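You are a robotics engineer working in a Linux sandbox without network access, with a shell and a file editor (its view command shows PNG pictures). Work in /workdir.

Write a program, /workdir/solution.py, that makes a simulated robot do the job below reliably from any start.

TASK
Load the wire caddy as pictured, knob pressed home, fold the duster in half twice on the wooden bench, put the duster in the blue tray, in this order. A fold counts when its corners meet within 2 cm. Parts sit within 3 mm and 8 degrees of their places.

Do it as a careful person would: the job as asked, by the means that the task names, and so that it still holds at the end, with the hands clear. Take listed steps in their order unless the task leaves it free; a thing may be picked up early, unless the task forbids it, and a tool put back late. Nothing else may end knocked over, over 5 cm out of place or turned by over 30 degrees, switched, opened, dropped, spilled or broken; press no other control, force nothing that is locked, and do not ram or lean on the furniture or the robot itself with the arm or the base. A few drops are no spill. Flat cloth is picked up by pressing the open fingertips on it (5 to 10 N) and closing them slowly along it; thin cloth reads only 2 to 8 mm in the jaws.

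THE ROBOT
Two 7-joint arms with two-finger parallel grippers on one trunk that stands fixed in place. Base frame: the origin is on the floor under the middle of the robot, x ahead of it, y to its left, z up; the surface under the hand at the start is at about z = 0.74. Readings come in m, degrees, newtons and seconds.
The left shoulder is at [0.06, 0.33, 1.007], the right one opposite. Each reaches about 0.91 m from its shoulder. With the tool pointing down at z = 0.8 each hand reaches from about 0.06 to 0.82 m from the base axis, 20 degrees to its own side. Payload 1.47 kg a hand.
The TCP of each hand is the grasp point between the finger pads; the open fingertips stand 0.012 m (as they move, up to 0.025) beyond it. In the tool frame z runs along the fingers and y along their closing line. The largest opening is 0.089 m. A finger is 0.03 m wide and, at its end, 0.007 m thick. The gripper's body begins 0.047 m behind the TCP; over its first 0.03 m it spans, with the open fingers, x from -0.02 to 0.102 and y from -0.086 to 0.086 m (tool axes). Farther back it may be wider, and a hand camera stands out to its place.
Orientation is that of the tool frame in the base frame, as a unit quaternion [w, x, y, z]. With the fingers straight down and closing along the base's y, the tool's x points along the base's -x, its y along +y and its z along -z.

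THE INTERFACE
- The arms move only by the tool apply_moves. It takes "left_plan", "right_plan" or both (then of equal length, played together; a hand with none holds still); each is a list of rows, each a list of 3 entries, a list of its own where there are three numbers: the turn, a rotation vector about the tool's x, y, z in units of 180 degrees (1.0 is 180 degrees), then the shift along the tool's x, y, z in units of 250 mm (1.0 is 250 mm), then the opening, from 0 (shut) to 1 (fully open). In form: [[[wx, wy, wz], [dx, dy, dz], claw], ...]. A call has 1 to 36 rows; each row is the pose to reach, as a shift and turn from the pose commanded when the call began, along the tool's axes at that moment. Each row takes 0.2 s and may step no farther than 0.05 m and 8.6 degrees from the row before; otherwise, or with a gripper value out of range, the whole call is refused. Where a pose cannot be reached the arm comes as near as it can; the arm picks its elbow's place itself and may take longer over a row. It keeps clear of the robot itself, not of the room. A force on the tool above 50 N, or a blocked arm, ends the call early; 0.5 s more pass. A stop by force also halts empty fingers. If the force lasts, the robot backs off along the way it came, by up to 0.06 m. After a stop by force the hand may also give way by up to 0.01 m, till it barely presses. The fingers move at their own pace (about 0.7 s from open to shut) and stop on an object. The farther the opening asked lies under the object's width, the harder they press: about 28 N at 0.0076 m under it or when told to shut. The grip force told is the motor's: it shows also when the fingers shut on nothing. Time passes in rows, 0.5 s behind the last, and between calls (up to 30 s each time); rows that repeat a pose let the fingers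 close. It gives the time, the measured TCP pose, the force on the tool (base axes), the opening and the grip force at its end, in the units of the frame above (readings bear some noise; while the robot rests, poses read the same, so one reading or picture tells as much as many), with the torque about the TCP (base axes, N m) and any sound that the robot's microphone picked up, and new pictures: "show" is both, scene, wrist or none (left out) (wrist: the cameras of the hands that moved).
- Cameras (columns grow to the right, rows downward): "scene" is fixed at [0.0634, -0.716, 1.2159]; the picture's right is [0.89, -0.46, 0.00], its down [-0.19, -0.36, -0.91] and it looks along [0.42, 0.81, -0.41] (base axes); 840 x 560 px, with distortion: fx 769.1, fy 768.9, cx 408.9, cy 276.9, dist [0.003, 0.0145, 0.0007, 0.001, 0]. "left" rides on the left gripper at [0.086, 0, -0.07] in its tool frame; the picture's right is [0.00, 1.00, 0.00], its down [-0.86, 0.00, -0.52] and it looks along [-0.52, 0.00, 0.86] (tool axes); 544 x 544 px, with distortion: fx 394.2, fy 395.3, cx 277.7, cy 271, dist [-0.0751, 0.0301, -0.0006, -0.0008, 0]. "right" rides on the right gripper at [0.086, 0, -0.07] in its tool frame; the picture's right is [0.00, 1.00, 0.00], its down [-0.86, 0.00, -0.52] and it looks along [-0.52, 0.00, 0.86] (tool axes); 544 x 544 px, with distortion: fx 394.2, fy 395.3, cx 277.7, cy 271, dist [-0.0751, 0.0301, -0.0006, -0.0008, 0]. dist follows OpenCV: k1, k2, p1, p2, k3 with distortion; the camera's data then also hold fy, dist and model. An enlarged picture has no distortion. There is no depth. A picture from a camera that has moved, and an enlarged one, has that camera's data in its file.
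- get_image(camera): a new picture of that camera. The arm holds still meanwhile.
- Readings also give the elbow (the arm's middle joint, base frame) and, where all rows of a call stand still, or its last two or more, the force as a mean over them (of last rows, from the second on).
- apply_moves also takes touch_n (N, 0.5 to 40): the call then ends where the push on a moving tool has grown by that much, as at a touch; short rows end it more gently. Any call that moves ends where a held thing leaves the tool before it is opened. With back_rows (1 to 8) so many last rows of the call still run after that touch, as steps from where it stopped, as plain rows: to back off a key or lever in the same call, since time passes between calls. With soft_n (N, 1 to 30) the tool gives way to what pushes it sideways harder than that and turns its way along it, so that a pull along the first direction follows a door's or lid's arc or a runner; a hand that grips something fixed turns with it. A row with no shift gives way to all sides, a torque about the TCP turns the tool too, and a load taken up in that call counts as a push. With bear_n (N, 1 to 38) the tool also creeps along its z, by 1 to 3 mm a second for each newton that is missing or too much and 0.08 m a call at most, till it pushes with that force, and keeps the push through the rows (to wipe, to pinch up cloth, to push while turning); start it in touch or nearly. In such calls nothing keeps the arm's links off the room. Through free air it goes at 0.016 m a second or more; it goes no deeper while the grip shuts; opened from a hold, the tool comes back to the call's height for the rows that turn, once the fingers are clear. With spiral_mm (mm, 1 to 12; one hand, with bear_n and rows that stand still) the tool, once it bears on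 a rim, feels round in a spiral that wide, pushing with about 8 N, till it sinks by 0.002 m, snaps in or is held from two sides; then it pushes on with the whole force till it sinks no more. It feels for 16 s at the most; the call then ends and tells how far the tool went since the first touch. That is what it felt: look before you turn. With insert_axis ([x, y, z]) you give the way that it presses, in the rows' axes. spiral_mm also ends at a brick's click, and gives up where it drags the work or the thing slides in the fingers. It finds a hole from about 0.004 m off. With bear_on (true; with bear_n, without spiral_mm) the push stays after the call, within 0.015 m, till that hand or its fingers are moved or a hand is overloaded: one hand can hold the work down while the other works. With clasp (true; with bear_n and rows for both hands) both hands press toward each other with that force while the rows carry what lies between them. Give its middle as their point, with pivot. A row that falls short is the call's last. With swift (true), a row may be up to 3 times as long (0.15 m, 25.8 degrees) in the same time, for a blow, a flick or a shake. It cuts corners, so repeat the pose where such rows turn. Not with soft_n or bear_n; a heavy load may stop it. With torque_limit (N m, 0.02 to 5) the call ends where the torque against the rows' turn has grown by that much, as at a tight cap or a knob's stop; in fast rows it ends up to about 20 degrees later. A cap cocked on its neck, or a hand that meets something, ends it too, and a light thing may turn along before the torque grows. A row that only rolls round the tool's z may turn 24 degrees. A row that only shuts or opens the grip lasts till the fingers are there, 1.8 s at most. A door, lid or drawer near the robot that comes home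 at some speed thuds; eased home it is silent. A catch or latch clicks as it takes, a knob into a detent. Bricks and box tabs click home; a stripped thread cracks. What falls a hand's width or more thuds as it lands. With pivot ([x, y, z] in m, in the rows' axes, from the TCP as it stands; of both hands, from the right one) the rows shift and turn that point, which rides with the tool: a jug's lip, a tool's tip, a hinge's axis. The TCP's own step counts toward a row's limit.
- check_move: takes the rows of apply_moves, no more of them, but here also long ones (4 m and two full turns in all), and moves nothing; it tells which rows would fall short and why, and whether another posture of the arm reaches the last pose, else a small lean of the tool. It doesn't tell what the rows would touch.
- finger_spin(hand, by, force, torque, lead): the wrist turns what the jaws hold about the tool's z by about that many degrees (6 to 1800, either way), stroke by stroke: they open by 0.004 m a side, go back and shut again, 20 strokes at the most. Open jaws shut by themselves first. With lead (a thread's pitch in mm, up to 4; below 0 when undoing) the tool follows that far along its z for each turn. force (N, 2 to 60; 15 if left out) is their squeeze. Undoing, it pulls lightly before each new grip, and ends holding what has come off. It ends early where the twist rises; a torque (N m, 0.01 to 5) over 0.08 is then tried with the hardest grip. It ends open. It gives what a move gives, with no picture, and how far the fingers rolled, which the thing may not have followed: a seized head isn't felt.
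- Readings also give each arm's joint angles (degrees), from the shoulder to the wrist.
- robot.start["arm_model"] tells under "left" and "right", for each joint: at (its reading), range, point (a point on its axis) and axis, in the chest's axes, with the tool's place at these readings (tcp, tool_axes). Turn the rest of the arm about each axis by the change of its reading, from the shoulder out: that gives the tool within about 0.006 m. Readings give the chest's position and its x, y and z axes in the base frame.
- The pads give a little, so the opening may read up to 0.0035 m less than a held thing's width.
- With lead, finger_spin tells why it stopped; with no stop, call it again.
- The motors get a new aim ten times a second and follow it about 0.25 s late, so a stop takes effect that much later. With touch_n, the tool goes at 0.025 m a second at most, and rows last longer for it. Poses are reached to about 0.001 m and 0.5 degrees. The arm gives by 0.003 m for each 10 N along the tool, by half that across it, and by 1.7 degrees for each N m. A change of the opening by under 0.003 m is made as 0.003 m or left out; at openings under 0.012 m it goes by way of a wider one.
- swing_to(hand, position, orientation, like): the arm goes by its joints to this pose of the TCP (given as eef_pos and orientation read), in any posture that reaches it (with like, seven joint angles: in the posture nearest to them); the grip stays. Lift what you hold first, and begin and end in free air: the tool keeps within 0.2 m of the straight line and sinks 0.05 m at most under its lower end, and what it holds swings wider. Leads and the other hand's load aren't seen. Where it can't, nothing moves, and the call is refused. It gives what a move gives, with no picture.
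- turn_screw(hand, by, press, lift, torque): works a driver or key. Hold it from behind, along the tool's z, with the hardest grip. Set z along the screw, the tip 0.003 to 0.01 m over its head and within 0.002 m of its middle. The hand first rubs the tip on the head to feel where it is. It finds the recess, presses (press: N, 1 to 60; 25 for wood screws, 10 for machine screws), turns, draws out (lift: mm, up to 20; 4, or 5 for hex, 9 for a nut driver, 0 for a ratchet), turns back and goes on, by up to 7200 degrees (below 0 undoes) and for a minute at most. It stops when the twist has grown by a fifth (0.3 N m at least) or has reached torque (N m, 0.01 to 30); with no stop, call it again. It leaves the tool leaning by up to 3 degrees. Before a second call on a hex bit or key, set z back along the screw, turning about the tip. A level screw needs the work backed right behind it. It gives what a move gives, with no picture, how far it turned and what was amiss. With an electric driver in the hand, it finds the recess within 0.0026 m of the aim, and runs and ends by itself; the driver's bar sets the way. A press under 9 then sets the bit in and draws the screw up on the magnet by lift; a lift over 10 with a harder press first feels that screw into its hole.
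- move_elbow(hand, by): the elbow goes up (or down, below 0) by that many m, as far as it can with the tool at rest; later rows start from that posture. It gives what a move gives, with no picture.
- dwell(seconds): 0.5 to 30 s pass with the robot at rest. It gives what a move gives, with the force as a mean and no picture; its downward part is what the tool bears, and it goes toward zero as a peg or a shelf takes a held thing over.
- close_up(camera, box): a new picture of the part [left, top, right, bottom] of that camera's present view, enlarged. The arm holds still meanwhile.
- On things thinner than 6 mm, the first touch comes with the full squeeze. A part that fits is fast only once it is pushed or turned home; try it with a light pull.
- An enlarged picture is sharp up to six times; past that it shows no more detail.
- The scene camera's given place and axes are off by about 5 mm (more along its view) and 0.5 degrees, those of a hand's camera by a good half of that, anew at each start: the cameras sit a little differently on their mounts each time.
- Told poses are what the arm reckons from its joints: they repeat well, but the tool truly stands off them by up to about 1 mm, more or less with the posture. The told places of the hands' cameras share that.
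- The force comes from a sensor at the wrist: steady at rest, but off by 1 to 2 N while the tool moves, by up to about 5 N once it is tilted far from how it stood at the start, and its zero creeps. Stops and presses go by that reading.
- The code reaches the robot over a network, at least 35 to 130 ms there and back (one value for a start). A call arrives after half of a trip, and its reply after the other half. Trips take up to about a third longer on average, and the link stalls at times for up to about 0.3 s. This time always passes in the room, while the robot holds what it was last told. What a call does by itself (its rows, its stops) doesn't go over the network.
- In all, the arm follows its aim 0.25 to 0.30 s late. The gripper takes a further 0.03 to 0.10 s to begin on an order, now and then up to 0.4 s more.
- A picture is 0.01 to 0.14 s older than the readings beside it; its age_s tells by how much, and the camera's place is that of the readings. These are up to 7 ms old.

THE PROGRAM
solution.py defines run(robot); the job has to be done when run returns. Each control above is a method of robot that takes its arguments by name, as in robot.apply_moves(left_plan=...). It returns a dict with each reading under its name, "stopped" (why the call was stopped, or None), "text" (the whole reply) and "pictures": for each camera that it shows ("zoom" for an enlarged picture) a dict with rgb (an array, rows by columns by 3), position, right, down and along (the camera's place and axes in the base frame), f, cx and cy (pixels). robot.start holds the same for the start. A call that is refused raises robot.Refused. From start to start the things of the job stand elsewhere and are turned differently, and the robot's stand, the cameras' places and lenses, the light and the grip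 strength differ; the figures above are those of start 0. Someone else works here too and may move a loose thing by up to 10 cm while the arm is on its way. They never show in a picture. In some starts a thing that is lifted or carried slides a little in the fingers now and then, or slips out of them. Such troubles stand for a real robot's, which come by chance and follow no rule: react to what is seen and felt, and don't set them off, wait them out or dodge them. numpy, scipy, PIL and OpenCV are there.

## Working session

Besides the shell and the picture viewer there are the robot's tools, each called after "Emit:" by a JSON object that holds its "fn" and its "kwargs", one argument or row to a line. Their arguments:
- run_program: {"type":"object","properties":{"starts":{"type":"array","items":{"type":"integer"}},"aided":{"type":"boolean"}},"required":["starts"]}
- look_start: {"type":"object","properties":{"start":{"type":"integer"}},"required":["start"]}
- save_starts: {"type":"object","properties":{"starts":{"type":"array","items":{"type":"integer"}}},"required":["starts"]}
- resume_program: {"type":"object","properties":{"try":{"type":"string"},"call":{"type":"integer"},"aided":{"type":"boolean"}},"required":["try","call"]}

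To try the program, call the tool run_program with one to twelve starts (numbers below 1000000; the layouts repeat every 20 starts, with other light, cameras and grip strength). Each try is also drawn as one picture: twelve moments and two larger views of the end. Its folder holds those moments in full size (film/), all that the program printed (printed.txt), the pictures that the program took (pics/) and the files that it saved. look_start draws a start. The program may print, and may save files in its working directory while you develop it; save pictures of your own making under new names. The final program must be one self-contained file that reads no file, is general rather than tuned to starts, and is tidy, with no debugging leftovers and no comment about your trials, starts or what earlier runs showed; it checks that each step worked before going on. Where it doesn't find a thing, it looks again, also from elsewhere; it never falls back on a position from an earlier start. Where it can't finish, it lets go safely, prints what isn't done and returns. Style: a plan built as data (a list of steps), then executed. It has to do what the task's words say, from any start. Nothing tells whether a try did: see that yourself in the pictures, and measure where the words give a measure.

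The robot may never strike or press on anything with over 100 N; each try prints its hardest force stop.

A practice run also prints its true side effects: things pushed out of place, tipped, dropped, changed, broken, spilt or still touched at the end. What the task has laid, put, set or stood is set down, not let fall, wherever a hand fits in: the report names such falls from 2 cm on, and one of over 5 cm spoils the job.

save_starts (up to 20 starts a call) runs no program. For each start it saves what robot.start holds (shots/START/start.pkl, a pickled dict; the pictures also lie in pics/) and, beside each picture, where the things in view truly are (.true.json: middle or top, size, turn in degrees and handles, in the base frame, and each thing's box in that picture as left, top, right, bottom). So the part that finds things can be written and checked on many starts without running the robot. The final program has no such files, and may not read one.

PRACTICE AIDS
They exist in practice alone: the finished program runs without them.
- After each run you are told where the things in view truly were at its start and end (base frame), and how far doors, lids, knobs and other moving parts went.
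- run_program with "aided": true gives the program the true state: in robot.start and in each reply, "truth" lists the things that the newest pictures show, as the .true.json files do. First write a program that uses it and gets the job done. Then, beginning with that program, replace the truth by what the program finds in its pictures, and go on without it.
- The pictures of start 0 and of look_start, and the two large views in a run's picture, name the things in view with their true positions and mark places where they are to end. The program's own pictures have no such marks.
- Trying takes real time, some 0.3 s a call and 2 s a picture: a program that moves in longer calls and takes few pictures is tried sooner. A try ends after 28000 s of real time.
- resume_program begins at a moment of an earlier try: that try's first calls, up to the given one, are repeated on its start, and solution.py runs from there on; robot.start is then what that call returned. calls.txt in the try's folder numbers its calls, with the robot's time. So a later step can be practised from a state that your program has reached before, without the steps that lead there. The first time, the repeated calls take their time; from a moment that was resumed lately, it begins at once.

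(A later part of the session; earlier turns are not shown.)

```bash
cd /workdir/dev; cat src/60_duster.py
```

```text
# ---------------------------------------------------------------- finding the duster and the tray

DUSTER_SIDE = 0.266
FLAT, HALF, QUARTER = (0.269, 0.269), (0.138, 0.270), (0.135, 0.137)
LAYER = 0.005
TRAY_SIDE, TRAY_FLOOR, TRAY_RIM = 0.215, 0.744, 0.765
SPACING = 0.002

Corner = namedtuple("Corner", "index at ahead behind flaw")


def square_to(angle):
    """The heading nearest to straight ahead among those square or parallel to this one."""
    return wrap(4 * angle) / 4


class Cloth:
    """The duster's outline on the bench, anticlockwise and evenly spaced, and the rectangle round it."""

    def __init__(self, outline, creased):
        self.creased, self.smooth = creased, creased < 0.015
        if cv2.contourArea(np.float32(outline), True) < 0:
            outline = outline[::-1]
        outline = ndimage.gaussian_filter1d(outline, 1.5, axis=0, mode="wrap")
        along = np.r_[0, np.cumsum(length(np.roll(outline, -1, 0) - outline))]
        stations = np.arange(0, along[-1], SPACING)
        self.outline = np.stack([np.interp(stations, along[:-1], outline[:, k], period=along[-1]) for k in (0, 1)]
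                                + [0 * stations], 1)
        self.area = area_of(outline)
        middle, angle, _ = rectangle_of(outline)
        self.frame = Pose(point(middle, 0), turn(Z * square_to(angle)))
        self.size = np.ptp(self.frame.into(self.outline), axis=0)[:2]

    def corner(self, far, left):
        """The outline's outermost point toward one corner of the rectangle; far and left are 1 or -1."""
        return self.outline[(self.frame.into(self.outline) @ [far, left, 0]).argmax()]

    def rim(self, outward, beside):
        """The outline's outermost point in a direction, on the line through a point."""
        abreast = self.outline[abs((self.outline - beside) @ np.cross(Z, outward)) < 0.012]
        reach = (abreast - beside) @ outward
        return point(beside, 0) + outward * np.median(reach[reach > reach.max() - 0.01])

    def sides(self):
        """The widths at both ends along x, then those along y."""
        widths = []
        for way, other, extent in ((0, 1, self.size[1]), (1, 0, self.size[0])):
            outward = self.frame.axes[:, way]
            for end in (1, -1):
                beside = self.frame.at + self.frame.axes[:, other] * end * max(extent / 2 - 0.025, 0)
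                widths.append((self.rim(outward, beside) - self.rim(-outward, beside)) @ outward)
        return np.reshape(widths, (2, 2))

    def is_block(self, size, slack=0.012):
        """Whether it lies as a full, smooth rectangle of this size along x and y."""
        gaps = [length(self.corner(*signs) - self.frame.out(point(self.size / 2 * signs, 0)))
                for signs in ((1, 1), (1, -1), (-1, 1), (-1, -1))]
        return (np.all(abs(self.sides().T - size) < slack) and np.all(self.size < np.add(size, 2 * slack))
                and max(gaps) < 0.022 and self.smooth)

    def corners(self):
        """Points of the outline that could be the cloth's own corners: sharp and about square."""
        count = len(self.outline)
        ahead, behind = (unit(np.roll(self.outline, -way * 12, 0) - self.outline) for way in (1, -1))
        angles = np.degrees(np.arctan2(np.cross(ahead, behind)[:, 2], (ahead * behind).sum(1))) % 360
        found = []
        for index in np.flatnonzero((angles < 128) & (angles == ndimage.minimum_filter1d(angles, 17, mode="wrap"))):
            arms = [self.outline[(index + way * np.arange(4, 15)) % count] for way in (1, -1)]
            ways = [unit(arm[-3:].mean(0) - arm[:3].mean(0)) for arm in arms]
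            angle = np.degrees(np.arccos(ways[0] @ ways[1]))
            if 25 < angle < 140:
                meet = np.linalg.solve(np.stack([ways[0], -ways[1]], 1)[:2], (arms[1].mean(0) - arms[0].mean(0))[:2])
                blunt = length(arms[0].mean(0) + meet[0] * ways[0] - self.outline[index])
                found.append(Corner(index, self.outline[index], *ways, abs(angle - 90) / 20 + blunt / 0.002))
        return found

    def hems(self, near_side):
        """Pairs of corners with one whole side of the cloth between them, the likeliest first."""
        pairs = []
        for first in self.corners():
            for second in self.corners():
                along = (second.index - first.index) % len(self.outline) * SPACING
                chord = second.at - first.at
                if 0.21 < along < 0.30 and 0.215 < length(chord) < DUSTER_SIDE + 0.012:
                    flaw = first.flaw + second.flaw + abs(along - DUSTER_SIDE) / 0.012
                    flaw += 2 * abs(unit(chord)[0]) + (chord[1] < 0) * (-9 if near_side else 1)
                    pairs.append((flaw, first, second))
        return [pair[1:] for pair in sorted(pairs, key=lambda pair: pair[0])]

    def shows_in(self, view, near, z):
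        """Whether the view shows the outline round a point where it was."""
        inward = np.cross(Z, unit(np.roll(self.outline, -3, 0) - np.roll(self.outline, 3, 0)))
        close = length(self.outline[:, :2] - near[:2]) < 0.045
        margin = 0.008 if self.smooth else 0.016
        inside, outside = (self.outline[close] + way * margin * inward[close] + Z * z for way in (1, -1))
        return share_painted(view, "duster", inside) > 0.7 and share_painted(view, "duster", outside, False) < 0.35


def find_cloth(view, middle, z):
    """The duster as the view shows it at height z, and whether all of it is in the picture."""
    plan = Map(view, middle, 0.36, z, 0.001)
    patches = plan.patches(plan.of(painted(view, "duster")) > 0.5, thinnest=0.004, gaps=0.004)
    if not patches or area_of(patches[0]) < 0.005:
        return None, False
    inside = cv2.fillPoly(np.zeros(plan.seen.shape, np.uint8), [np.int32((patches[0] - plan.origin)[:, ::-1] / 0.001)], 1)
    inside = cv2.erode(inside, plan.disc(0.024)) > 0
    shade = plan.of(np.log(view.rgb[..., 1] + 15))
    creases = cv2.morphologyEx(shade, cv2.MORPH_BLACKHAT, plan.disc(0.006)) > 0.12
    cloth = Cloth(patches[0], (creases & inside).sum() / max(inside.sum(), 1))
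    halo = cloth.outline + 0.006 * unit(cloth.outline - cloth.frame.at) + Z * z
    return cloth, view.sees(halo).mean() > 0.99


def find_tray(view, middle, jig):
    """The tray's frame, on its floor; the fingers and the duster may hide a part of it."""
    plan = Map(view, middle, 0.36, TRAY_RIM, 0.003)
    blue = plan.of(painted(view, "blue", True)) * (jig.floor(plan.points, 0.02) == BENCH_Z)
    hidden = cv2.dilate(plan.of(painted(view, "duster", True) | (view.value < 45)), plan.disc(0.006))
    other = plan.seen * (1 - blue) * (1 - hidden)
    offsets = np.stack(np.meshgrid(*[np.arange(-56, 57) * plan.cell] * 2, [0], indexing="ij"), -1)[:, :, 0]
    best, best_merit = None, 0.2
    for angle in range(-44, 45, 2):
        square = np.clip((TRAY_SIDE / 2 - abs(offsets @ turn(Z * angle)).max(-1)) / plan.cell + 0.5, 0, 1)
        merit = cv2.filter2D(blue - 3 * other, -1, square / square.sum(), borderType=cv2.BORDER_CONSTANT)
        merit -= 0.1 * length(plan.points[..., :2] - middle[:2])
        if merit.max() > best_merit:
            best_merit = merit.max()
            best = Pose(point(plan.points.reshape(-1, 3)[merit.argmax()], TRAY_FLOOR), turn(Z * angle))
    return best


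# ---------------------------------------------------------------- folding

CLEAR_Z = 0.90
ROUNDS = 6
LIFTING = [(-0.02, 0.29), (-0.185, 0.29), (-0.185, 0.253)]
DRAWING = [(-0.095, 0.223), (0.089, 0.03), (0.109, 0.012)]
SKEW = 0.004
LANDING_TILTS = (22, 18, 14, 10, 6)
PINCH_HOVER, PINCH_OPENING, PINCH_WIDTH = 0.06, 0.040, 0.002
EDGE_BITE, TOP_BITE = 0.028, 0.052
PINCH_TILT, PINCH_FORCE = 4, 7
TRAY_LOOKOUTS = [(-0.04, -0.64), (0.0, -0.48), (0.0, -0.76), (0.12, -0.62)]

Grip = namedtuple("Grip", "hand inward inset")
Scoop = namedtuple("Scoop", "layers height bite tilt force least")
TWO_LAYERS = Scoop(layers=2, height=0.009, bite=0.046, tilt=28, force=6, least=0.0055)
FOUR_LAYERS = Scoop(layers=3, height=0.016, bite=0.044, tilt=42, force=3, least=0.0078)


def pointing(direction, tilt):
    """The lean that tilts the fingers toward a level direction."""
    return np.cross(direction, Z) * tilt


def by_tips(tips, yaw, lean=np.zeros(3), width=0.008):
    """The hand's pose with its fingertips at a point."""
    return along_fingers(Pose(tips, tool_axes(yaw, lean)), -tip_reach(width))


def tips_of(hand):
    return along_fingers(hand, tip_reach(0.008)).at


def pinch_pose(side, edge, inward, yaw, bite=EDGE_BITE):
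    """The open hand with its inner finger by the bite within the edge; leaned sideways if that is far to reach."""
    tips = point(edge + inward * (bite - PINCH_OPENING / 2), BENCH_Z + LAYER + 0.002)
    hands = [by_tips(tips, yaw, pointing(inward, PINCH_TILT) + inward * sideways, PINCH_OPENING)
             for sideways in (0, 3, -3, 6, -6, 9, -9)]
    return min(hands, key=lambda hand: strain(side, hand.moved(Z * PINCH_HOVER)))


def scoop_stages(edge, inward, yaw, scoop):
    """Poses and openings by which one finger pins a stack while the other slides under its edge."""
    for width in np.arange(scoop.height / np.sin(np.radians(scoop.tilt)) - 0.007, scoop.bite + 0.012, 0.0034)[::-1]:
        tilt = np.arcsin(scoop.height / (width + 0.007))
        tips = point(edge + inward * (scoop.bite - width / 2 * np.cos(tilt)), BENCH_Z + scoop.height - width / 2 * np.sin(tilt))
        yield by_tips(tips, yaw, pointing(inward, np.degrees(tilt)), width), width


def arc_pose(start, end, yaw, first_lean, last_lean, share):
    """The hand part of the way along the arch that its fingertips follow in a fold."""
    tips = start + (end - start) * (1 - np.cos(np.pi * share)) / 2 + Z * 0.08 * np.sin(np.pi * share)
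    return by_tips(tips, yaw, (1 - share) * first_lean + share * last_lean)


class Folder:
    """Spreads the duster, folds it and lays it in the tray."""

    def __init__(self, rig, loader):
        self.rig, self.loader = rig, loader
        self.tray, self.last_seen = None, None

    # ---- looking

    def park(self, *sides):
        for side in sides:
            if not self.rig.is_at(side, PARKED[side], 0.03):
                self.rig.move(side, *self.rig.way_over(side, PARKED[side], CLEAR_Z + 0.04))

    def look_down(self, side, xy):
        """A view from straight above a point, the other hand out of the way."""
        rig, lookout = self.rig, camera_over(point(xy, BENCH_Z) - X * 0.08, 0.46, -180, 10)
        self.park(*set(SHOULDERS) - {side})
        if not rig.is_at(side, lookout, 0.07):
            rig.opening[side] = FULL_WIDTH
            rig.move(side, *rig.way_over(side, lookout, CLEAR_Z))
        return rig.look(side)

    def see_tray(self):
        jig = self.loader.jig
        known = [] if self.tray is None else [self.tray.at[:2]]
        for xy in known + [jig.board.at[:2] + offset for offset in TRAY_LOOKOUTS]:
            view = self.look_down("right", xy)
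            self.tray = find_tray(view, xy, jig)
            if self.tray is not None:
                return view
        raise Setback("the tray is not in sight")

    def spot(self):
        """The middle of the free bench between the board, the tray, the leaflet and the front edge."""
        board = self.loader.jig.board.at
        left, right = board[1] - BOARD_HALF[0], self.tray.at[1] + 0.54 * TRAY_SIDE
        spot = np.array([board[0] - 0.022, max((left + right) / 2, left - 0.21), 0])
        farthest = by_tips(spot + [0.145, -0.105, BENCH_Z + PINCH_HOVER], 90)
        return spot - X * min(strain("right", farthest), 0.016)

    def see(self, layers=1):
        """The duster's whole outline."""
        if self.tray is None:
            self.see_tray()
        xy = self.spot() if self.last_seen is None else self.last_seen
        others = [self.spot() + Y * shift for shift in (0.0, -0.3, 0.25)]
        for _ in range(6):
            view = self.look_down("left" if xy[1] > -0.12 else "right", xy)
            cloth, whole = find_cloth(view, xy, BENCH_Z + layers * LAYER)
            if cloth is None and not others:
                break
            if whole or cloth is not None and length(cloth.frame.at[:2] - xy[:2]) < 0.02:
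                self.last_seen = cloth.frame.at
                return cloth
            xy = others.pop(0) if cloth is None else cloth.frame.at
        raise Setback("the duster is not in sight")

    # ---- handling

    def carry(self, ways, step=0.03):
        if not self.rig.play(ways, step):
            raise Setback(f"the hands were stopped ({self.rig.state['stopped']})")
        for side, way in ways.items():
            if not self.rig.is_at(side, way[-1], 0.025):
                raise Setback(f"the {side} hand does not reach {np.round(way[-1].at, 2)}")

    def holding(self, sides, least=PINCH_WIDTH):
        if min(self.rig.width(side) for side in sides) < least:
            raise Setback("the duster is not in the fingers")

    def come_down(self, cloth, hands, opening, layers, force):
        """Brings the open hands to their poses at the duster's edge, after a last look at it."""
        rig = self.rig
        self.park(*set(SHOULDERS) - set(hands))
        hovers = {side: hand.moved(Z * PINCH_HOVER) for side, hand in hands.items()}
        rig.opening.update({side: opening for side in hands})
        self.carry({side: [rig.pose(side).at_height(max(CLEAR_Z, rig.pose(side).at[2])), hover.at_height(CLEAR_Z), hover]
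                    for side, hover in hovers.items()}, ROW_STEP)
        if not all(rig.is_at(side, hover, 0.005) for side, hover in hovers.items()):
            self.carry({side: [hover] for side, hover in hovers.items()})
        for side, hover in hovers.items():
            if not rig.is_at(side, hover, 0.008):
                raise Setback(f"the {side} hand does not reach the duster")
            if not cloth.shows_in(rig.look(side), tips_of(hover), BENCH_Z + layers * LAYER):
                raise Setback("the duster is no longer where it was")
        self.carry({side: [hand.moved(Z * 0.025)] for side, hand in hands.items()}, 0.02)
        rig.play({side: [hand] for side, hand in hands.items()}, 0.005, touch_n=force)

    def pinch(self, cloth, grips, layers=1):
        """Takes the cloth: the outer finger sweeps it against the inner one, which keeps its place."""
        self.come_down(cloth, {side: grip.hand for side, grip in grips.items()}, PINCH_OPENING, layers, PINCH_FORCE)
        widths = [PINCH_OPENING] * 2 + list(np.linspace(PINCH_OPENING, 0, 8)[1:]) + [0] * 2
        creep = {side: [grip.inward * (PINCH_OPENING - max(width, LAYER)) / 2 for width in widths]
                 for side, grip in grips.items()}
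        self.rig.fingers({side: widths for side in grips}, creep, bear_n=PINCH_FORCE)
        self.holding(grips)

    def scoop(self, cloth, side, inward, scoop):
        """Takes all layers of the folded duster together, near the middle of one end."""
        rig, ahead = self.rig, cloth.frame.axes[:, 0]
        stages = list(scoop_stages(cloth.rim(-inward, cloth.frame.at - ahead * 0.012), inward, heading(-ahead), scoop))
        self.come_down(cloth, {side: stages[0][0]}, stages[0][1], scoop.layers, 12)
        rig.fingers({side: [stages[0][1]] * 2}, bear_n=scoop.force)
        rise = Z * (rig.pose(side).at - stages[0][0].at)
        rig.apply({side + "_plan": [rig.row(side, hand.moved(rise), width) for hand, width in stages[1:]]}, {})
        rig.fingers({side: [0.004, 0]})
        self.holding([side], scoop.least)

    def release(self, sides, opening=0.036):
        """Opens the fingers and draws them out along their length."""
        rig = self.rig
        rig.fingers({side: [0.6 * opening, opening, opening] for side in sides})
        outs = {side: along_fingers(rig.pose(side), -0.05) for side in sides}
        rig.play({side: [along_fingers(out, 0.025), out, out.at_height(max(CLEAR_Z, out.at[2]))]
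                  for side, out in outs.items()}, 0.02)

    def recover(self):
        """After a setback: lowers what the hands still hold onto the bench, and lets go."""
        rig = self.rig
        shut = [side for side in SHOULDERS if rig.opening[side] == 0]
        if any(rig.width(side) > PINCH_WIDTH for side in shut):
            rig.play({side: [rig.pose(side).at_height(min(rig.pose(side).at[2], BENCH_Z + 0.055))] for side in shut}, 0.02)
        if shut:
            self.release(shut)

    # ---- spreading

    def has_room(self, side, hand, width=PINCH_OPENING):
        rim = np.concatenate(face_edges([TRAY_SIDE / 2] * 2, TRAY_RIM - TRAY_FLOOR, (40, 40), 0))[:, 0]
        obstacles = np.concatenate([self.loader.fixtures(), self.tray.out(rim)])
        return (strain(side, hand.moved(Z * PINCH_HOVER)) < 0.004 and wrist_free(side, hand, 165)
                and self.loader.clearance(hand.moved(Z * 0.003), width, obstacles) > 0)

    def corner_grip(self, side, corner, forward, chord, bite):
        """A grip on a corner by one of the hems that leave it, or None if the hand has no room there."""
        hem, other = (corner.ahead, corner.behind) if forward else (corner.behind, corner.ahead)
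        middle = heading(corner.at[:2] - SHOULDERS[side]) - 180
        for inset, swing in ((0.024, 30), (0.030, 15), (0.036, 10)):
            yaw = heading(chord) + np.clip(wrap(heading(hem) - heading(chord)), -swing, swing)
            yaw = middle + np.clip(wrap(yaw - middle), -160, 160)
            inward = toward(yaw + 90) * np.sign(toward(yaw + 90) @ (other - hem * (other @ hem)))
            hand = pinch_pose(side, corner.at + hem * inset, inward, yaw, bite)
            if self.has_room(side, hand):
                return Grip(hand, inward, inset)
        return None

    def take_hem(self, cloth, hem, bites):
        """Lays the duster out by the two ends of a hem, if both hands have room there."""
        right, left = sorted(hem, key=lambda corner: corner.at[1])
        ends = {"right": (right, left.at - right.at), "left": (left, right.at - left.at)}
        grips = {side: next(filter(None, (self.corner_grip(side, corner, corner is hem[0], chord, bite)
                                          for bite in bites)), None) for side, (corner, chord) in ends.items()}
        if all(grips.values()):
            self.lay_out(cloth, grips)
        return all(grips.values())

    def drag(self, cloth, hem):
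        """Draws a hem's right corner some way toward its place, with whichever hand can take it."""
        corner = min(hem, key=lambda corner: corner.at[1])
        way = self.spot() + [0.08, -0.14, 0] - corner.at
        for side, forward in product(("right", "left"), (True, False)) if length(way) > 0.03 else ():
            grip = self.corner_grip(side, corner, forward, corner.ahead if forward else corner.behind, EDGE_BITE)
            if grip is not None:
                self.pinch(cloth, {side: grip})
                start = self.rig.pose(side)
                end = start.moved(unit(way) * min(length(way), 0.08))
                self.carry({side: [start.moved(Z * 0.012), end.moved(Z * 0.012), end.moved(Z * 0.004)]}, 0.02)
                self.release([side])
                return True
        return False

    def lay_out(self, cloth, grips):
        """Lifts the duster by two corners till it hangs free, and draws it out flat on the bench."""
        self.pinch(cloth, grips)
        spot = self.spot()

        def stretched(side, *stations):
            way = 1 if side == "left" else -1
            return [by_tips(spot + [x, way * (0.128 - grips[side].inset), BENCH_Z + height], -180 + way * 90)
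                    for x, height in stations]

        self.carry({side: [self.rig.pose(side).moved(Z * 0.08)] + stretched(side, *LIFTING) for side in grips})
        self.holding(grips)
        self.carry({side: stretched(side, *DRAWING) for side in grips}, 0.016)
        self.last_seen = spot
        self.release(grips)

    def trail(self, side):
        """Lifts the duster with one hand till it hangs free, and draws it out toward that hand's side."""
        rig, spot, way = self.rig, self.spot(), Y * (1 if side == "left" else -1)
        high, drawn, low = (by_tips(spot + way * along + Z * (BENCH_Z + height), -180, pointing(-way, tilt))
                            for along, height, tilt in ((-0.20, 0.385, 45), (0.12, 0.035, 20), (0.14, 0.014, 20)))
        rig.move(side, rig.pose(side).at_height(1.05), high, step=0.03)
        self.holding([side])
        self.carry({side: [drawn, low]}, 0.02)
        self.last_seen = spot
        self.release([side])

    def shake_out(self, cloth):
        """Takes the duster's top layer at its outermost tip, so that the rest falls open."""
        middle = cloth.outline.mean(0)
        for tip in sorted(cloth.outline[::4], key=lambda tip: -length(tip - middle - [0.02, 0.02, 0])):
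            inward = unit(middle - tip)
            for side, square in product(SHOULDERS, (90, -90)):
                hand = pinch_pose(side, tip, inward, heading(inward) + square, TOP_BITE)
                if self.has_room(side, hand):
                    self.pinch(cloth, {side: Grip(hand, inward, 0)})
                    return self.trail(side)
        raise Setback("neither hand has room to take the duster")

    def spread(self):
        """Gets the duster to lie flat."""
        for turn_number in range(ROUNDS):
            cloth = self.see()
            if cloth.is_block(FLAT):
                return
            doubled = cloth.smooth and cloth.area < 0.045
            stubborn = cloth.area > 0.055 and turn_number % 3 == 2
            if not any(not doubled and (self.take_hem(cloth, hem, [EDGE_BITE]) or self.drag(cloth, hem))
                       or self.take_hem(cloth, hem, [TOP_BITE] if doubled else [EDGE_BITE, TOP_BITE])
                       for hem in cloth.hems(doubled or stubborn)[:2]):
                self.shake_out(cloth)
        raise Setback("the duster does not lie flat")

    # ---- folding

    def fold_over(self, cloth, sides, way, layers, overhang, skew=0.0):
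        """Lays the held edge on the opposite one; it falls beyond the fingertips by the overhang."""
        rig = self.rig
        starts = {side: rig.pose(side) for side in sides}
        goals = {side: cloth.rim(way, tips_of(start)) + np.cross(Z, way) * skew for side, start in starts.items()}

        def arc(side, shares, landing):
            start, (yaw, lean) = tips_of(starts[side]), yaw_and_lean(starts[side].axes)
            end = point(goals[side] - way * overhang, BENCH_Z + layers * LAYER + 0.012)
            return [arc_pose(start, end, yaw, lean, pointing(-way, landing), share) for share in shares]

        tilts = {side: min(LANDING_TILTS, key=lambda tilt: strain(side, along_fingers(arc(side, [1], tilt)[0], -0.05)))
                 for side in sides}
        self.carry({side: arc(side, np.arange(1, 13) / 16, tilts[side]) for side in sides})
        self.holding(sides)
        for side in sides:
            goals[side] += way * self.edge_shift(rig.look(side), goals[side], way, layers)
        self.carry({side: arc(side, np.arange(13, 17) / 16, tilts[side]) for side in sides}, 0.01)
        self.release(sides)

    @staticmethod
    def edge_shift(view, expected, way, layers):
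        """How far the lying edge is beyond where it was expected."""
        across, along = np.arange(-0.05, 0.051, 0.005), np.arange(-0.03, 0.0301, 0.0005)
        points = point(expected, BENCH_Z + layers * LAYER) + across[:, None, None] * np.cross(Z, way) + along[:, None] * way
        uv = view.project(points)
        cloth = sample(np.float32(painted(view, "duster")), uv) > 0.5
        clear = (sample(view.free, uv) > 0.5).all(1) & cloth[:, :6].all(1) & ~cloth[:, -6:].any(1)
        return np.median(along[0] + cloth[clear].sum(1) * 0.0005) if clear.sum() > 2 else 0.0

    def fold_once(self):
        """Lays the far edge on the near one, with both hands."""
        cloth = self.see()
        if not cloth.is_block(FLAT):
            raise Undone("the duster does not lie flat")
        ahead, left = cloth.frame.axes[:, 0], cloth.frame.axes[:, 1]
        self.pinch(cloth, {side: Grip(pinch_pose(side, cloth.rim(ahead, cloth.corner(1, way) - left * way * 0.03), -ahead,
                                                 heading(-way * left)), -ahead, 0.03)
                           for side, way in (("left", 1), ("right", -1))})
        self.fold_over(cloth, ("left", "right"), -ahead, 1, 0.042, SKEW)

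    def unfold(self, cloth):
        """Takes the upper half near its end, and lays it back to the left."""
        ahead, left = cloth.frame.axes[:, 0], cloth.frame.axes[:, 1]
        crease = cloth.rim(left, cloth.frame.at)
        hand = pinch_pose("left", cloth.rim(-left, cloth.frame.at), left, heading(-ahead), TOP_BITE + 0.012)
        self.pinch(cloth, {"left": Grip(hand, left, 0)}, 3)
        start = tips_of(self.rig.pose("left"))
        end = point(2 * crease - start, BENCH_Z + 0.02)
        self.carry({"left": [arc_pose(start, end, heading(-ahead), pointing(left, PINCH_TILT), pointing(-left, 22), share)
                             for share in np.arange(1, 17) / 16]})
        self.last_seen = crease
        self.release(["left"])

    def fold_twice(self):
        """Lays the left end on the right one; an uneven earlier attempt is opened first."""
        cloth = self.see(2)
        if cloth.size[0] < 0.16 and cloth.size[1] < 0.21:
            self.unfold(cloth)
            cloth = self.see(2)
        if not cloth.is_block(HALF):
            raise Undone("the first fold is not even")
        self.scoop(cloth, "left", -cloth.frame.axes[:, 1], TWO_LAYERS)
        self.fold_over(cloth, ("left",), -cloth.frame.axes[:, 1], 2, TWO_LAYERS.bite + 0.004)

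    # ---- putting away

    def over_tray(self, y, height):
        return by_tips(self.tray.out([-0.012, y, height]), heading(-self.tray.axes[:, 0]),
                       pointing(self.tray.axes[:, 1], 36))

    def overlap(self, cloth):
        """Which points of the duster's outline lie within the tray's rim."""
        return abs(self.tray.into(cloth.outline)[:, :2]).max(1) < TRAY_SIDE / 2

    def put_in_tray(self):
        """Carries the folded duster over the tray and draws it out on the tray's floor."""
        rig, cloth = self.rig, self.see(3)
        if not cloth.is_block(QUARTER):
            raise Undone("the second fold is not even")
        self.see_tray()
        if self.overlap(cloth).all():
            return
        if self.overlap(cloth).any():
            raise Undone("the duster lies on the tray's rim")
        self.scoop(cloth, "right", cloth.frame.axes[:, 1], FOUR_LAYERS)
        self.carry({"right": [rig.pose("right").moved(rise) for rise in ([0, 0.03, 0.07], [0, 0.04, 0.14])]}, 0.025)
        for _ in range(3):
            self.carry({"right": [self.over_tray(0.06, 0.15)]}, 0.025)
            self.holding(["right"], FOUR_LAYERS.least - 0.001)
            expected = self.tray
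            self.tray = find_tray(rig.look("right"), expected.at, self.loader.jig) or expected
            if length(self.tray.at - expected.at) < 0.012:
                self.tray = expected
                break
        self.carry({"right": [self.over_tray(0.06, 0.10), self.over_tray(-0.02, 0.025), self.over_tray(-0.033, 0.014)]},
                   0.012)
        self.last_seen = self.tray.at
        upper = rig.pose("right").axes[:, 1] * np.sign(rig.pose("right").axes[2, 1])
        rig.fingers({"right": [0.016, 0.024, 0.030]}, {"right": [upper * shift for shift in (0.002, 0.006, 0.009)]})
        self.release(["right"], 0.030)

    def check_tray(self):
        cloth = find_cloth(self.see_tray(), self.tray.at, TRAY_FLOOR + 3 * LAYER)[0]
        if cloth is None or not self.overlap(cloth).all():
            raise Undone("the duster does not lie in the tray")
        if not cloth.is_block(QUARTER):
            raise Undone("the duster has not stayed folded")
        self.park(*SHOULDERS)
```

```bash
cd /workdir/dev; cat src/40_rig.py src/70_run.py
```

```text
# ---------------------------------------------------------------- the arms

ROW_STEP, ROW_TURN, CALL_ROWS = 0.045, 8.0, 36
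SHOULDER_Z, ARM_LENGTH = 1.007, 0.648
POSTURES = {"left": [0, -20, 0, 118, 0, 82, 90], "right": [0, -20, 0, 118, 0, 82, 0]}
PARKED = {"left": Pose([0.33, 0.47, 1.02], tool_axes(-150)), "right": Pose([0.33, -0.47, 1.02], tool_axes(-190))}


def wrist_yaw(side, pose):
    """The pose's yaw, counted so that the wrist's stop does not lie between any two yaws."""
    middle = heading(pose.at[:2] - SHOULDERS[side]) - 180
    return middle + wrap(yaw_and_lean(pose.axes)[0] - middle)


def wrist_free(side, pose, limit=152):
    return abs(wrist_yaw(side, pose) - heading(pose.at[:2] - SHOULDERS[side]) + 180) < limit


def along_fingers(pose, distance):
    return pose.moved(pose.axes[:, 2] * distance)


def wrist_span(side, pose):
    """From the shoulder to the wrist's middle, which stands off the tool's axis toward the shoulder."""
    shoulder = along_fingers(pose, -0.247).into(point(SHOULDERS[side], SHOULDER_Z))
    return np.hypot(shoulder[2], length(shoulder[:2]) - 0.076)


def strain(side, pose):
    """How far the wrist would lie too near to the shoulder or too far from it."""
    span = wrist_span(side, pose)
    return max(0.0, 0.135 - span, span - (ARM_LENGTH - 0.010))


def in_reach(side, pose):
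    """The pose, drawn level toward the shoulder as far as the arm's length demands."""
    excess = max(0.0, wrist_span(side, pose) - (ARM_LENGTH - 0.005))
    return pose.moved(1.05 * excess * unit(point(SHOULDERS[side] - pose.at[:2], 0)))


def between(side, start, end, share):
    leans = [yaw_and_lean(pose.axes)[1] for pose in (start, end)]
    yaws = [wrist_yaw(side, pose) for pose in (start, end)]
    return Pose(start.at + share * (end.at - start.at),
                tool_axes(yaws[0] + share * (yaws[1] - yaws[0]), leans[0] + share * (leans[1] - leans[0])))


def rows_needed(side, start, end, step):
    swept = np.hypot(wrist_yaw(side, end) - wrist_yaw(side, start),
                     length(yaw_and_lean(end.axes)[1] - yaw_and_lean(start.axes)[1]))
    count = max(1, int(np.ceil(max(length(end.at - start.at) / step, swept / ROW_TURN))))
    while True:
        axes = [between(side, start, end, k / count).axes for k in range(count + 1)]
        if all(length(turn_vector(a.T @ b)) < ROW_TURN + 0.3 for a, b in zip(axes, axes[1:])):
            return count
        count += 1


def camera_over(target, distance, yaw, slant=0.0):
    """The tool pose from which the hand's camera looks at the target, slanted from the vertical."""
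    axes = turn(Z * yaw) @ turn(Y * (31.2 - slant)) @ DOWN
    return Pose(np.array(target) - axes @ (CAMERA_AXES[:, 2] * distance + CAMERA_AT), axes)


class Rig:
    """The two arms and their cameras, commanded by poses in the base frame."""

    def __init__(self, robot):
        self.robot, self.state = robot, robot.start
        self.opening = {side: FULL_WIDTH for side in SHOULDERS}
        self.mounts, self.gains = {}, {}
        self.sounds = ""

    def pose(self, side):
        w, x, y, z = self.state[side + "_orientation"]
        return Pose(self.state[side + "_eef_pos"], Rotation.from_quat([x, y, z, w]).as_matrix())

    def width(self, side):
        return self.state[side + "_gripper_width"]

    def force(self, side):
        return np.array(self.state[side + "_ft_force"])

    def row(self, side, pose, opening):
        shift = self.pose(side).inverse() * pose
        return [(turn_vector(shift.axes) / 180).tolist(), (shift.at / 0.25).tolist(),
                float(np.clip(opening / FULL_WIDTH, 0, 1))]

    def apply(self, plans, options):
        self.state = self.robot.apply_moves(**plans, **options)
        self.sounds += str(self.state.get("heard", ""))

    def rows_through(self, ways, step):
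        """Each hand's poses row by row, and for each row the number of the waypoint it leads to."""
        tracks, leads = {side: [self.pose(side)] for side in ways}, []
        for index, goals in enumerate(zip(*([in_reach(side, goal) for goal in way] for side, way in ways.items()))):
            count = max(rows_needed(side, tracks[side][-1], goal, step) for side, goal in zip(ways, goals))
            for side, goal in zip(ways, goals):
                start = tracks[side][-1]
                tracks[side] += [between(side, start, goal, k / count) for k in range(1, count + 1)]
            leads += [index] * count
        return {side: track[1:] for side, track in tracks.items()}, leads

    def play(self, ways, step=ROW_STEP, **options):
        """Moves the hands together through their waypoints. True if nothing stopped them."""
        for _ in range(6):
            tracks, leads = self.rows_through(ways, step)
            plans = {side + "_plan": [self.row(side, pose, self.opening[side]) for pose in track[:CALL_ROWS]]
                     for side, track in tracks.items()}
            self.apply(plans, options)
            if self.state["stopped"] or len(leads) <= CALL_ROWS:
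                break
            ways = {side: way[leads[CALL_ROWS]:] for side, way in ways.items()}
        return not self.state["stopped"]

    def move(self, side, *way, **options):
        return self.play({side: way}, **options)

    def is_at(self, side, goal, within=0.004):
        pose = self.pose(side)
        return length(pose.at - goal.at) < within and length(turn_vector(pose.axes.T @ goal.axes)) < within * 750

    def way_over(self, side, goal, height):
        """Waypoints that go up to the height, across, and down to the goal."""
        here = self.pose(side)
        return ([here.at_height(height)] * bool(here.at[2] < height - 0.002)
                + [goal.at_height(height)] * bool(goal.at[2] < height - 0.002) + [goal])

    def travel(self, side, goal, height, within=0.004):
        if not self.move(side, *self.way_over(side, goal, height)):
            raise Setback(f"the {side} hand was stopped on its way ({self.state['stopped']})")
        if not self.is_at(side, goal, within):
            self.move(side, goal)
            if not self.is_at(side, goal, within):
                raise Setback(f"the {side} hand does not reach {np.round(goal.at, 2)}")

    def reaches(self, side, *way):
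        track = self.rows_through({side: way}, 0.2)[0][side]
        rows = [self.row(side, pose, self.opening[side]) for pose in track[::-1][::1 + len(track) // CALL_ROWS][::-1]]
        return "fall short" not in self.robot.check_move(**{side + "_plan": rows})["text"]

    def swing(self, side, goal):
        """Brings the arm to the goal in its usual posture."""
        x, y, z, w = Rotation.from_matrix(goal.axes).as_quat().tolist()
        try:
            self.state = self.robot.swing_to(hand=side, position=goal.at.tolist(), orientation=[w, x, y, z],
                                             like=POSTURES[side])
        except self.robot.Refused:
            self.move(side, goal)

    def fingers(self, openings, shifts=None, **options):
        """Runs the fingers through lists of openings, the hands still or shifted by as many vectors."""
        shifts = shifts or {side: np.zeros((len(widths), 3)) for side, widths in openings.items()}
        plans = {side + "_plan": [self.row(side, self.pose(side).moved(shift), width)
                                  for width, shift in zip(widths, shifts[side])] for side, widths in openings.items()}
        self.opening.update({side: widths[-1] for side, widths in openings.items()})
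        self.apply(plans, options)

    def picture(self, side):
        """A new picture; it is taken again while the camera's exposure still burns out the colours."""
        for _ in range(3):
            picture = self.robot.get_image(camera=side)["pictures"][side]
            if ((picture["rgb"].max(2) > 252) & (picture["rgb"].min(2) < 170)).mean() < 0.07:
                break
        return picture

    def calibrate(self, side):
        """Learns the camera's mount and colour cast; the hand is open and looks at the bench."""
        picture = self.picture(side)
        self.mounts[side] = find_mount([picture, self.robot.start["pictures"][side]])
        self.gains[side] = white_balance(picture["rgb"])

    def look(self, side, holding=False, board=None):
        picture = self.picture(side)
        told = np.array([picture["right"], picture["down"], picture["along"]]).T
        tool = Pose(self.pose(side).at, Rotation.from_matrix(told @ CAMERA_AXES.T).as_matrix())
        return View(picture, tool, self.mounts[side], None if holding else self.width(side), self.gains[side], board)


# ---------------------------------------------------------------- the plan

Step = namedtuple("Step", "title worker action arguments attempts")
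RED_END, MIDDLE, PLAIN_END = 1, 0, -1

PLAN = [
    Step("find the caddy", "loader", "find_jig", (), 2),
    Step("red reel at the red end", "loader", "load", ("red reel", RED_END, 0.0), 6),
    Step("black reel in the middle", "loader", "load", ("black reel", MIDDLE, 0.0), 6),
    Step("blue reel at the plain end", "loader", "load", ("blue reel", PLAIN_END, 0.0), 6),
    Step("yellow reel on the red one", "loader", "load", ("yellow reel", RED_END, REEL_HEIGHT), 6),
    Step("green reel on the black one", "loader", "load", ("green reel", MIDDLE, REEL_HEIGHT), 6),
    Step("orange reel on the blue one", "loader", "load", ("orange reel", PLAIN_END, REEL_HEIGHT), 6),
    Step("top bar over the posts", "loader", "load", ("top bar", MIDDLE, 2 * REEL_HEIGHT), 6),
    Step("knob on the middle post", "loader", "load", ("knob", MIDDLE, 2 * REEL_HEIGHT + Bar.height), 6),
    Step("knob pressed home", "loader", "press_knob", (), 3),
    Step("duster spread flat", "folder", "spread", (), 6),
    Step("duster folded once", "folder", "fold_once", (), 9),
    Step("duster folded twice", "folder", "fold_twice", (), 7),
    Step("duster in the tray", "folder", "put_in_tray", (), 5),
    Step("duster seen folded in the tray, hands clear", "folder", "check_tray", (), 3),
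]


def get_ready(rig):
    """Brings both arms into their usual postures, looking down, and calibrates their cameras."""
    for side, xy in (("right", (0.52, -0.33)), ("left", BENCH_LOOKOUTS[0])):
        rig.swing(side, camera_over(point(xy, BOARD_Z), 0.48, -90 if side == "left" else -180, 8))
        rig.calibrate(side)


def attempt(step, worker, refusal):
    """Tries a step once. Gives None if it has worked, or else what went wrong, with the hands free again."""
    try:
        getattr(worker, step.action)(*step.arguments)
        return None
    except (Setback, refusal) as setback:
        with suppress(Setback, refusal):
            worker.recover()
        return setback


def run(robot):
    rig = Rig(robot)
    get_ready(rig)
    loader = Loader(rig)
    workers = {"loader": loader, "folder": Folder(rig, loader)}
    index, setbacks = 0, Counter()
    while index < len(PLAN):
        step = PLAN[index]
        setback = attempt(step, workers[step.worker], robot.Refused)
        if setback is None:
            index += 1
            continue
        setbacks[step] += 1
        index -= isinstance(setback, Undone)
        if setbacks[step] >= step.attempts:
            print(f"Stopped, because {setback}. Not done: " + "; ".join(rest.title for rest in PLAN[index:]) + ".")
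            return
    print("The caddy is loaded, and the duster lies folded in the tray.")
```

```bash
cd /workdir/dev; cat hook.py; cat lg.py sm.py cs.py exp.py; ls /workdir; ls /workdir/runs 2>/dev/null | tail -15
```

```text
# ======== DEV HOOK ========
import pickle as _pk, time as _tm, functools as _ft, traceback as _tb
_S = {'n': 0, 'rig': None, 'truth': None, 'views': [], 't0': _tm.time()}
def _log(*a):
    t = _S['rig'].state['time_s'] if _S['rig'] else 0
    open('log.txt', 'a').write('%6.1f ' % t + ' '.join(_fmt(x) for x in a) + '\n')
def _fmt(x):
    if isinstance(x, Pose):
        if x.axes[2, 2] < 0:
            y, l = yaw_and_lean(x.axes); return '<%.1f %.1f %.1f y%.0f l%.1f,%.1f>' % (*(x.at * 1000), y, l[0], l[1])
        l = lean_of(x.axes[:, 2]); return '(%.1f %.1f %.1f h%.1f l%.1f,%.1f)' % (*(x.at * 1000), heading(x.axes[:, 0]), l[0], l[1])
    if isinstance(x, View): return 'V%d' % x.n
    if isinstance(x, np.ndarray): return str(np.round(x, 4).tolist()) if x.size < 14 else 'arr%s' % (x.shape,)
    if isinstance(x, (float, np.floating)): return '%.4g' % x
    if isinstance(x, (list, tuple)): return '[' + ' '.join(_fmt(y) for y in x[:8]) + ']'
    if isinstance(x, (Jig, Loader, Rig, Folder)): return ''
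    if isinstance(x, Cloth): return 'Cloth %s size %s sides %s area %.4f cr %.3f' % (_fmt(x.frame), np.round(x.size * 1000), np.round(x.sides().ravel() * 1000), x.area, x.creased)
    if isinstance(x, (Drum, Bar)): return x.colour
    return str(x)
def _wrap(cls, name, args=True):
    f = getattr(cls, name) if cls else globals()[name]
    @_ft.wraps(f)
    def g(*a, **k):
        try: r = f(*a, **k)
        except Setback as e:
            if not getattr(e, 'seen', 0): _log('!!', name, 'SETBACK', e); e.seen = 1
            raise
        _log(name, *(a if args else [x for x in a[1:2] if not isinstance(x, Cloth)]), '->', r); return r
    setattr(cls, name, g) if cls else globals().__setitem__(name, g)
_init = Rig.__init__
def _i(self, robot): _init(self, _Proxy(robot)); _S['rig'] = self
Rig.__init__ = _i
class _Proxy:
    def __init__(self, robot): self._r = robot
    def __getattr__(self, k): return getattr(self._r, k)
    def get_image(self, camera):
        r = self._r.get_image(camera=camera); _S['n'] += 1; _S['truth'] = r.get('truth'); _S['pic'] = r['pictures'][camera]; return r
_look = Rig.look
def _l(self, side, holding=False, board=None):
    v = _look(self, side, holding, board); v.n = _S['n']; m = self.mounts[side]
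    _S['views'].append(dict(n=v.n, side=side, pic={k: x for k, x in _S['pic'].items() if k != 'rgb'}, tool=(v.tool.at, v.tool.axes), mount=(m.at, m.axes),
        width=None if holding else self.width(side), gain=self.gains[side], truth=_S['truth'], t=self.state['time_s']))
    _pk.dump(_S['views'], open('views.pkl', 'wb'))
    d = [t for t in _S['truth'] or [] if t['name'] == 'duster']
    if d and _S.get('cloth'): _log('  V%d' % v.n, side, 'TRUE', [[round(c * 1000) for c in p] for p in d[0]['own_corners']].__repr__(), d[0]['lies_open'], d[0]['top_z'])
    return v
Rig.look = _l
def _report(tag, self, sides, k):
    s = self.state
    _log('  ', tag, *[x for h in sides for x in (h[0], self.pose(h), 'F%s w%.1f' % (s[h + '_ft_force'], s[h + '_gripper_width'] * 1000))], k or '',
         (s['stopped'] or '')[:90], *[key[:40] + ':' + str(s[key])[:110] for key in s if 'reach' in key or 'sound' in key or 'spiral' in key or 'heard' in key])
_play = Rig.play
def _p(self, ways, step=ROW_STEP, **k):
    r = _play(self, ways, step, **k); _report('mv', self, ways, k)
    for h in ways:
        if r and not self.is_at(h, ways[h][-1], 0.003): _log('     OFF', h, ways[h][-1], self.state[h + '_joint angles'], self.state['text'][-200:] if 0 else '')
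    return r
Rig.play = _p
_fing = Rig.fingers
def _f(self, o, *a, **k):
    _fing(self, o, *a, **k); _report('fg', self, o, k)
    if 'spiral_mm' in k: _log(self.state['text'][:400].replace('\n', ' | '))
Rig.fingers = _f
for _c, _n in ((Drum, 'find'), (Bar, 'find')):
    def _mk(f):
        def g(self, view, *a):
            r = f(self, view, *a); msg = ''
            if r is not None:
                T = [t for t in _S['truth'] or [] if t['name'] in ('wire reel', 'knob', 'top bar')]
                if T:
                    t = min(T, key=lambda t: length(r.at - t['centre'])); msg = 'err %s tilt %s' % (np.round((r.at - t['centre']) * 1000, 1), t['tilt'])
                msg += ' r%.2f' % rate(view, self.shape, r)
            _log('find', self, view, r, msg); return r
        return g
    setattr(_c, _n, _mk(getattr(_c, _n)))
for _n in ('best_grip', 'measure_hold', 'rise_over', 'lower_onto', 'take', 'set_down', 'load', 'press_knob', 'find_jig', 'put_on'): _wrap(Loader, _n, False)
_wrap(None, 'find_caddy'); _wrap(None, 'find_mount', False); _wrap(Rig, 'reaches')
_mc = Loader.measure_caddy
def _m(self): _mc(self); _log('caddy', self.jig.caddy, [t['centre'] for t in _S['truth'] or [] if t['name'] == 'wire caddy'])
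Loader.measure_caddy = _m
for _n in ('corner_grip', 'see', 'lay_out', 'shake_out', 'drag', 'unfold', 'trail', 'come_down', 'pinch', 'fold_over', 'fold_once', 'fold_twice', 'put_in_tray', 'spread', 'scoop', 'check_tray'):
    if _n != 'spot': _wrap(Folder, _n, False)
_wrap(None, 'find_tray', False); _wrap(Cloth, 'is_block', True); _wrap(Cloth, 'shows_in', False)
_es = Folder.edge_shift
def _e(*a): r = _es(*a); _log('edge_shift', a[1], r); return r
Folder.edge_shift = staticmethod(_e)
_co = attempt
def attempt(step, worker, refusal):
    _S['cloth'] = step.worker != 'loader'
    _log('=== STEP', step.title, 'real %.0f' % (_tm.time() - _S['t0']))
    r = _co(step, worker, refusal)
    if r: _log('!! FAILED', repr(r))
    return r
_run = run
def run(robot):
    try: _run(robot)
    except Exception:
        _log('!! CRASH', _tb.format_exc()); raise
    _log('=== END real %.0f' % (_tm.time() - _S['t0']))
_ho = Folder.holding
def _h(self, sides, least=PINCH_WIDTH):
    side = list(sides)[0]
    if PEEK and self.rig.pose(side).at[2] > 0.95: self.rig.look(side)
    _ho(self, sides, least)
Folder.holding = _h
PEEK = 0
import sys,glob,re
pat=sys.argv[2] if len(sys.argv)>2 else '.'
for d in sorted(glob.glob('/workdir/runs/'+sys.argv[1]+'*')):
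    print('#####',d.split('/')[-1])
    try:
        for l in open(d+'/log.txt'):
            if re.search(pat,l): print(l.rstrip()[:230])
    except FileNotFoundError: print(open(d+'/printed.txt').read()[-1500:])
import sys,glob,re
# compact story of the duster part
for d in sorted(sum((glob.glob('/workdir/runs/'+p) for p in sys.argv[1].split(',')),[])):
    print('##',d.split('/')[-1]); L=open(d+'/log.txt').read().split('\n'); last=''; out=''
    for i,l in enumerate(L):
        m=re.search(r' V(\d+) (\w)\w+ TRUE (\[\[.*\]\])',l)
        if m:
            last='V%s %s'%(m[1],m[3].replace(', ',',').replace('],[',' ').strip('[]'))
            if 'hang' in sys.argv and max(int(x) for x in re.findall(r'(\d+)\]',m[3]))>900: out+=' HANG '+last
        if re.search(r' see ',l) and '->' in l:
            if out: print('     ',out); out=''
            print('  ',l[:6],last,re.sub(r' +',' ',re.search(r'size.*?\]',l)[0]),l[l.index('area'):])
        elif 'VARIANT' in l: print('  ',l[7:])
        elif ' fg ' in l and ('bear_n' in l and 'w4' not in l[-30:] or 'scoop' in L[i+1]): out+=' w'+'/'.join(re.findall(r'w([\d.]+)',l))
        elif re.search(r' (lay_out|shake_out|fold_once|fold_twice|put_in_tray|check_tray|drag|unfold) ->',l): out+=' '+l.split()[1]
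        elif 'FAILED' in l or 'CRASH' in l: out+=' '+l[7:110]
    print('     ',out)
import sys,glob,re,numpy as np,ast
# corners at each see()
for d in sorted(sum((glob.glob('/workdir/runs/'+p) for p in sys.argv[1].split(',')),[])):
    L=open(d+'/log.txt').read().split('\n'); print('##',d[-7:]); last=None; n=0
    for l in L:
        m=re.search(r'TRUE (\[\[.*\]\])',l)
        if m: last=np.array(ast.literal_eval(m[1]))
        if ('is_block' in l and '-> True' in l and '0.269 0.269' not in l) :
            c=last; tag='H' if '0.138 0.27]' in l else 'Q'
            i=np.argmin(c[:,2]+(c[:,1]-c[:,1].min())*0.1)
            print('  ',tag,(c-[c[i,0],c[i,1],740]).tolist(),re.search(r'size.*cr \S+',l)[0])
import sys,pickle,glob,re,numpy as np
# usage: exp.py <run dir> <script>  -> solution.py that resumes with that run's calibration
exec(open('/workdir/dev/build.py').read().split("if __name__")[0])
M=pickle.load(open(glob.glob('/workdir/runs/'+sys.argv[1])[0]+'/views.pkl','rb'))
cal={m['side']:([np.array(x).tolist() for x in m['mount']],m['gain'].tolist()) for m in M}
c=re.findall(r'caddy \(([-\d.]+) ([-\d.]+) ([-\d.]+) h([-\d.]+)',open(glob.glob('/workdir/runs/'+sys.argv[1])[0]+'/log.txt').read())[-1]
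pre=f'''
def setup(robot):
    rig=Rig(robot)
    for s,(m,g) in {cal!r}.items(): rig.mounts[s]=Pose(*m); rig.gains[s]=np.float32(g)
    loader=Loader(rig); loader.jig=Jig(Pose(np.array({[float(x) for x in c[:3]]})/1000,turn(Z*{c[3]})))
    return rig,loader,Folder(rig,loader)
def truth(name='duster'):
    return ([t for t in _S['truth'] or [] if t['name']==name]+[None])[0]
def say(tag):
    d=truth()
    if d is None: print(tag,'unseen'); return
    c=np.array(d['own_corners']); print(tag,np.int32(np.round(c*1000)).tolist(),'spread %.0f 2d %.0f'%(1000*length(c[:,None]-c).max(),1000*length((c[:,None]-c)[...,:2]).max()),d['lies_open'],d['top_z'])
'''
open('/workdir/solution.py','w').write(src+open('/workdir/dev/hook.py').read()+pre+open(sys.argv[2]).read()+''.join('\n'+a+'\n' for a in sys.argv[3:]))
dev
pics
runs
shots
solution.py
start0
tmp
019_start63
019_start64
019_start68
019_start69
019_start76
020_start80
020_start81
020_start83
020_start84
020_start85
020_start86
020_start88
020_start89
020_start92
020_start96
```

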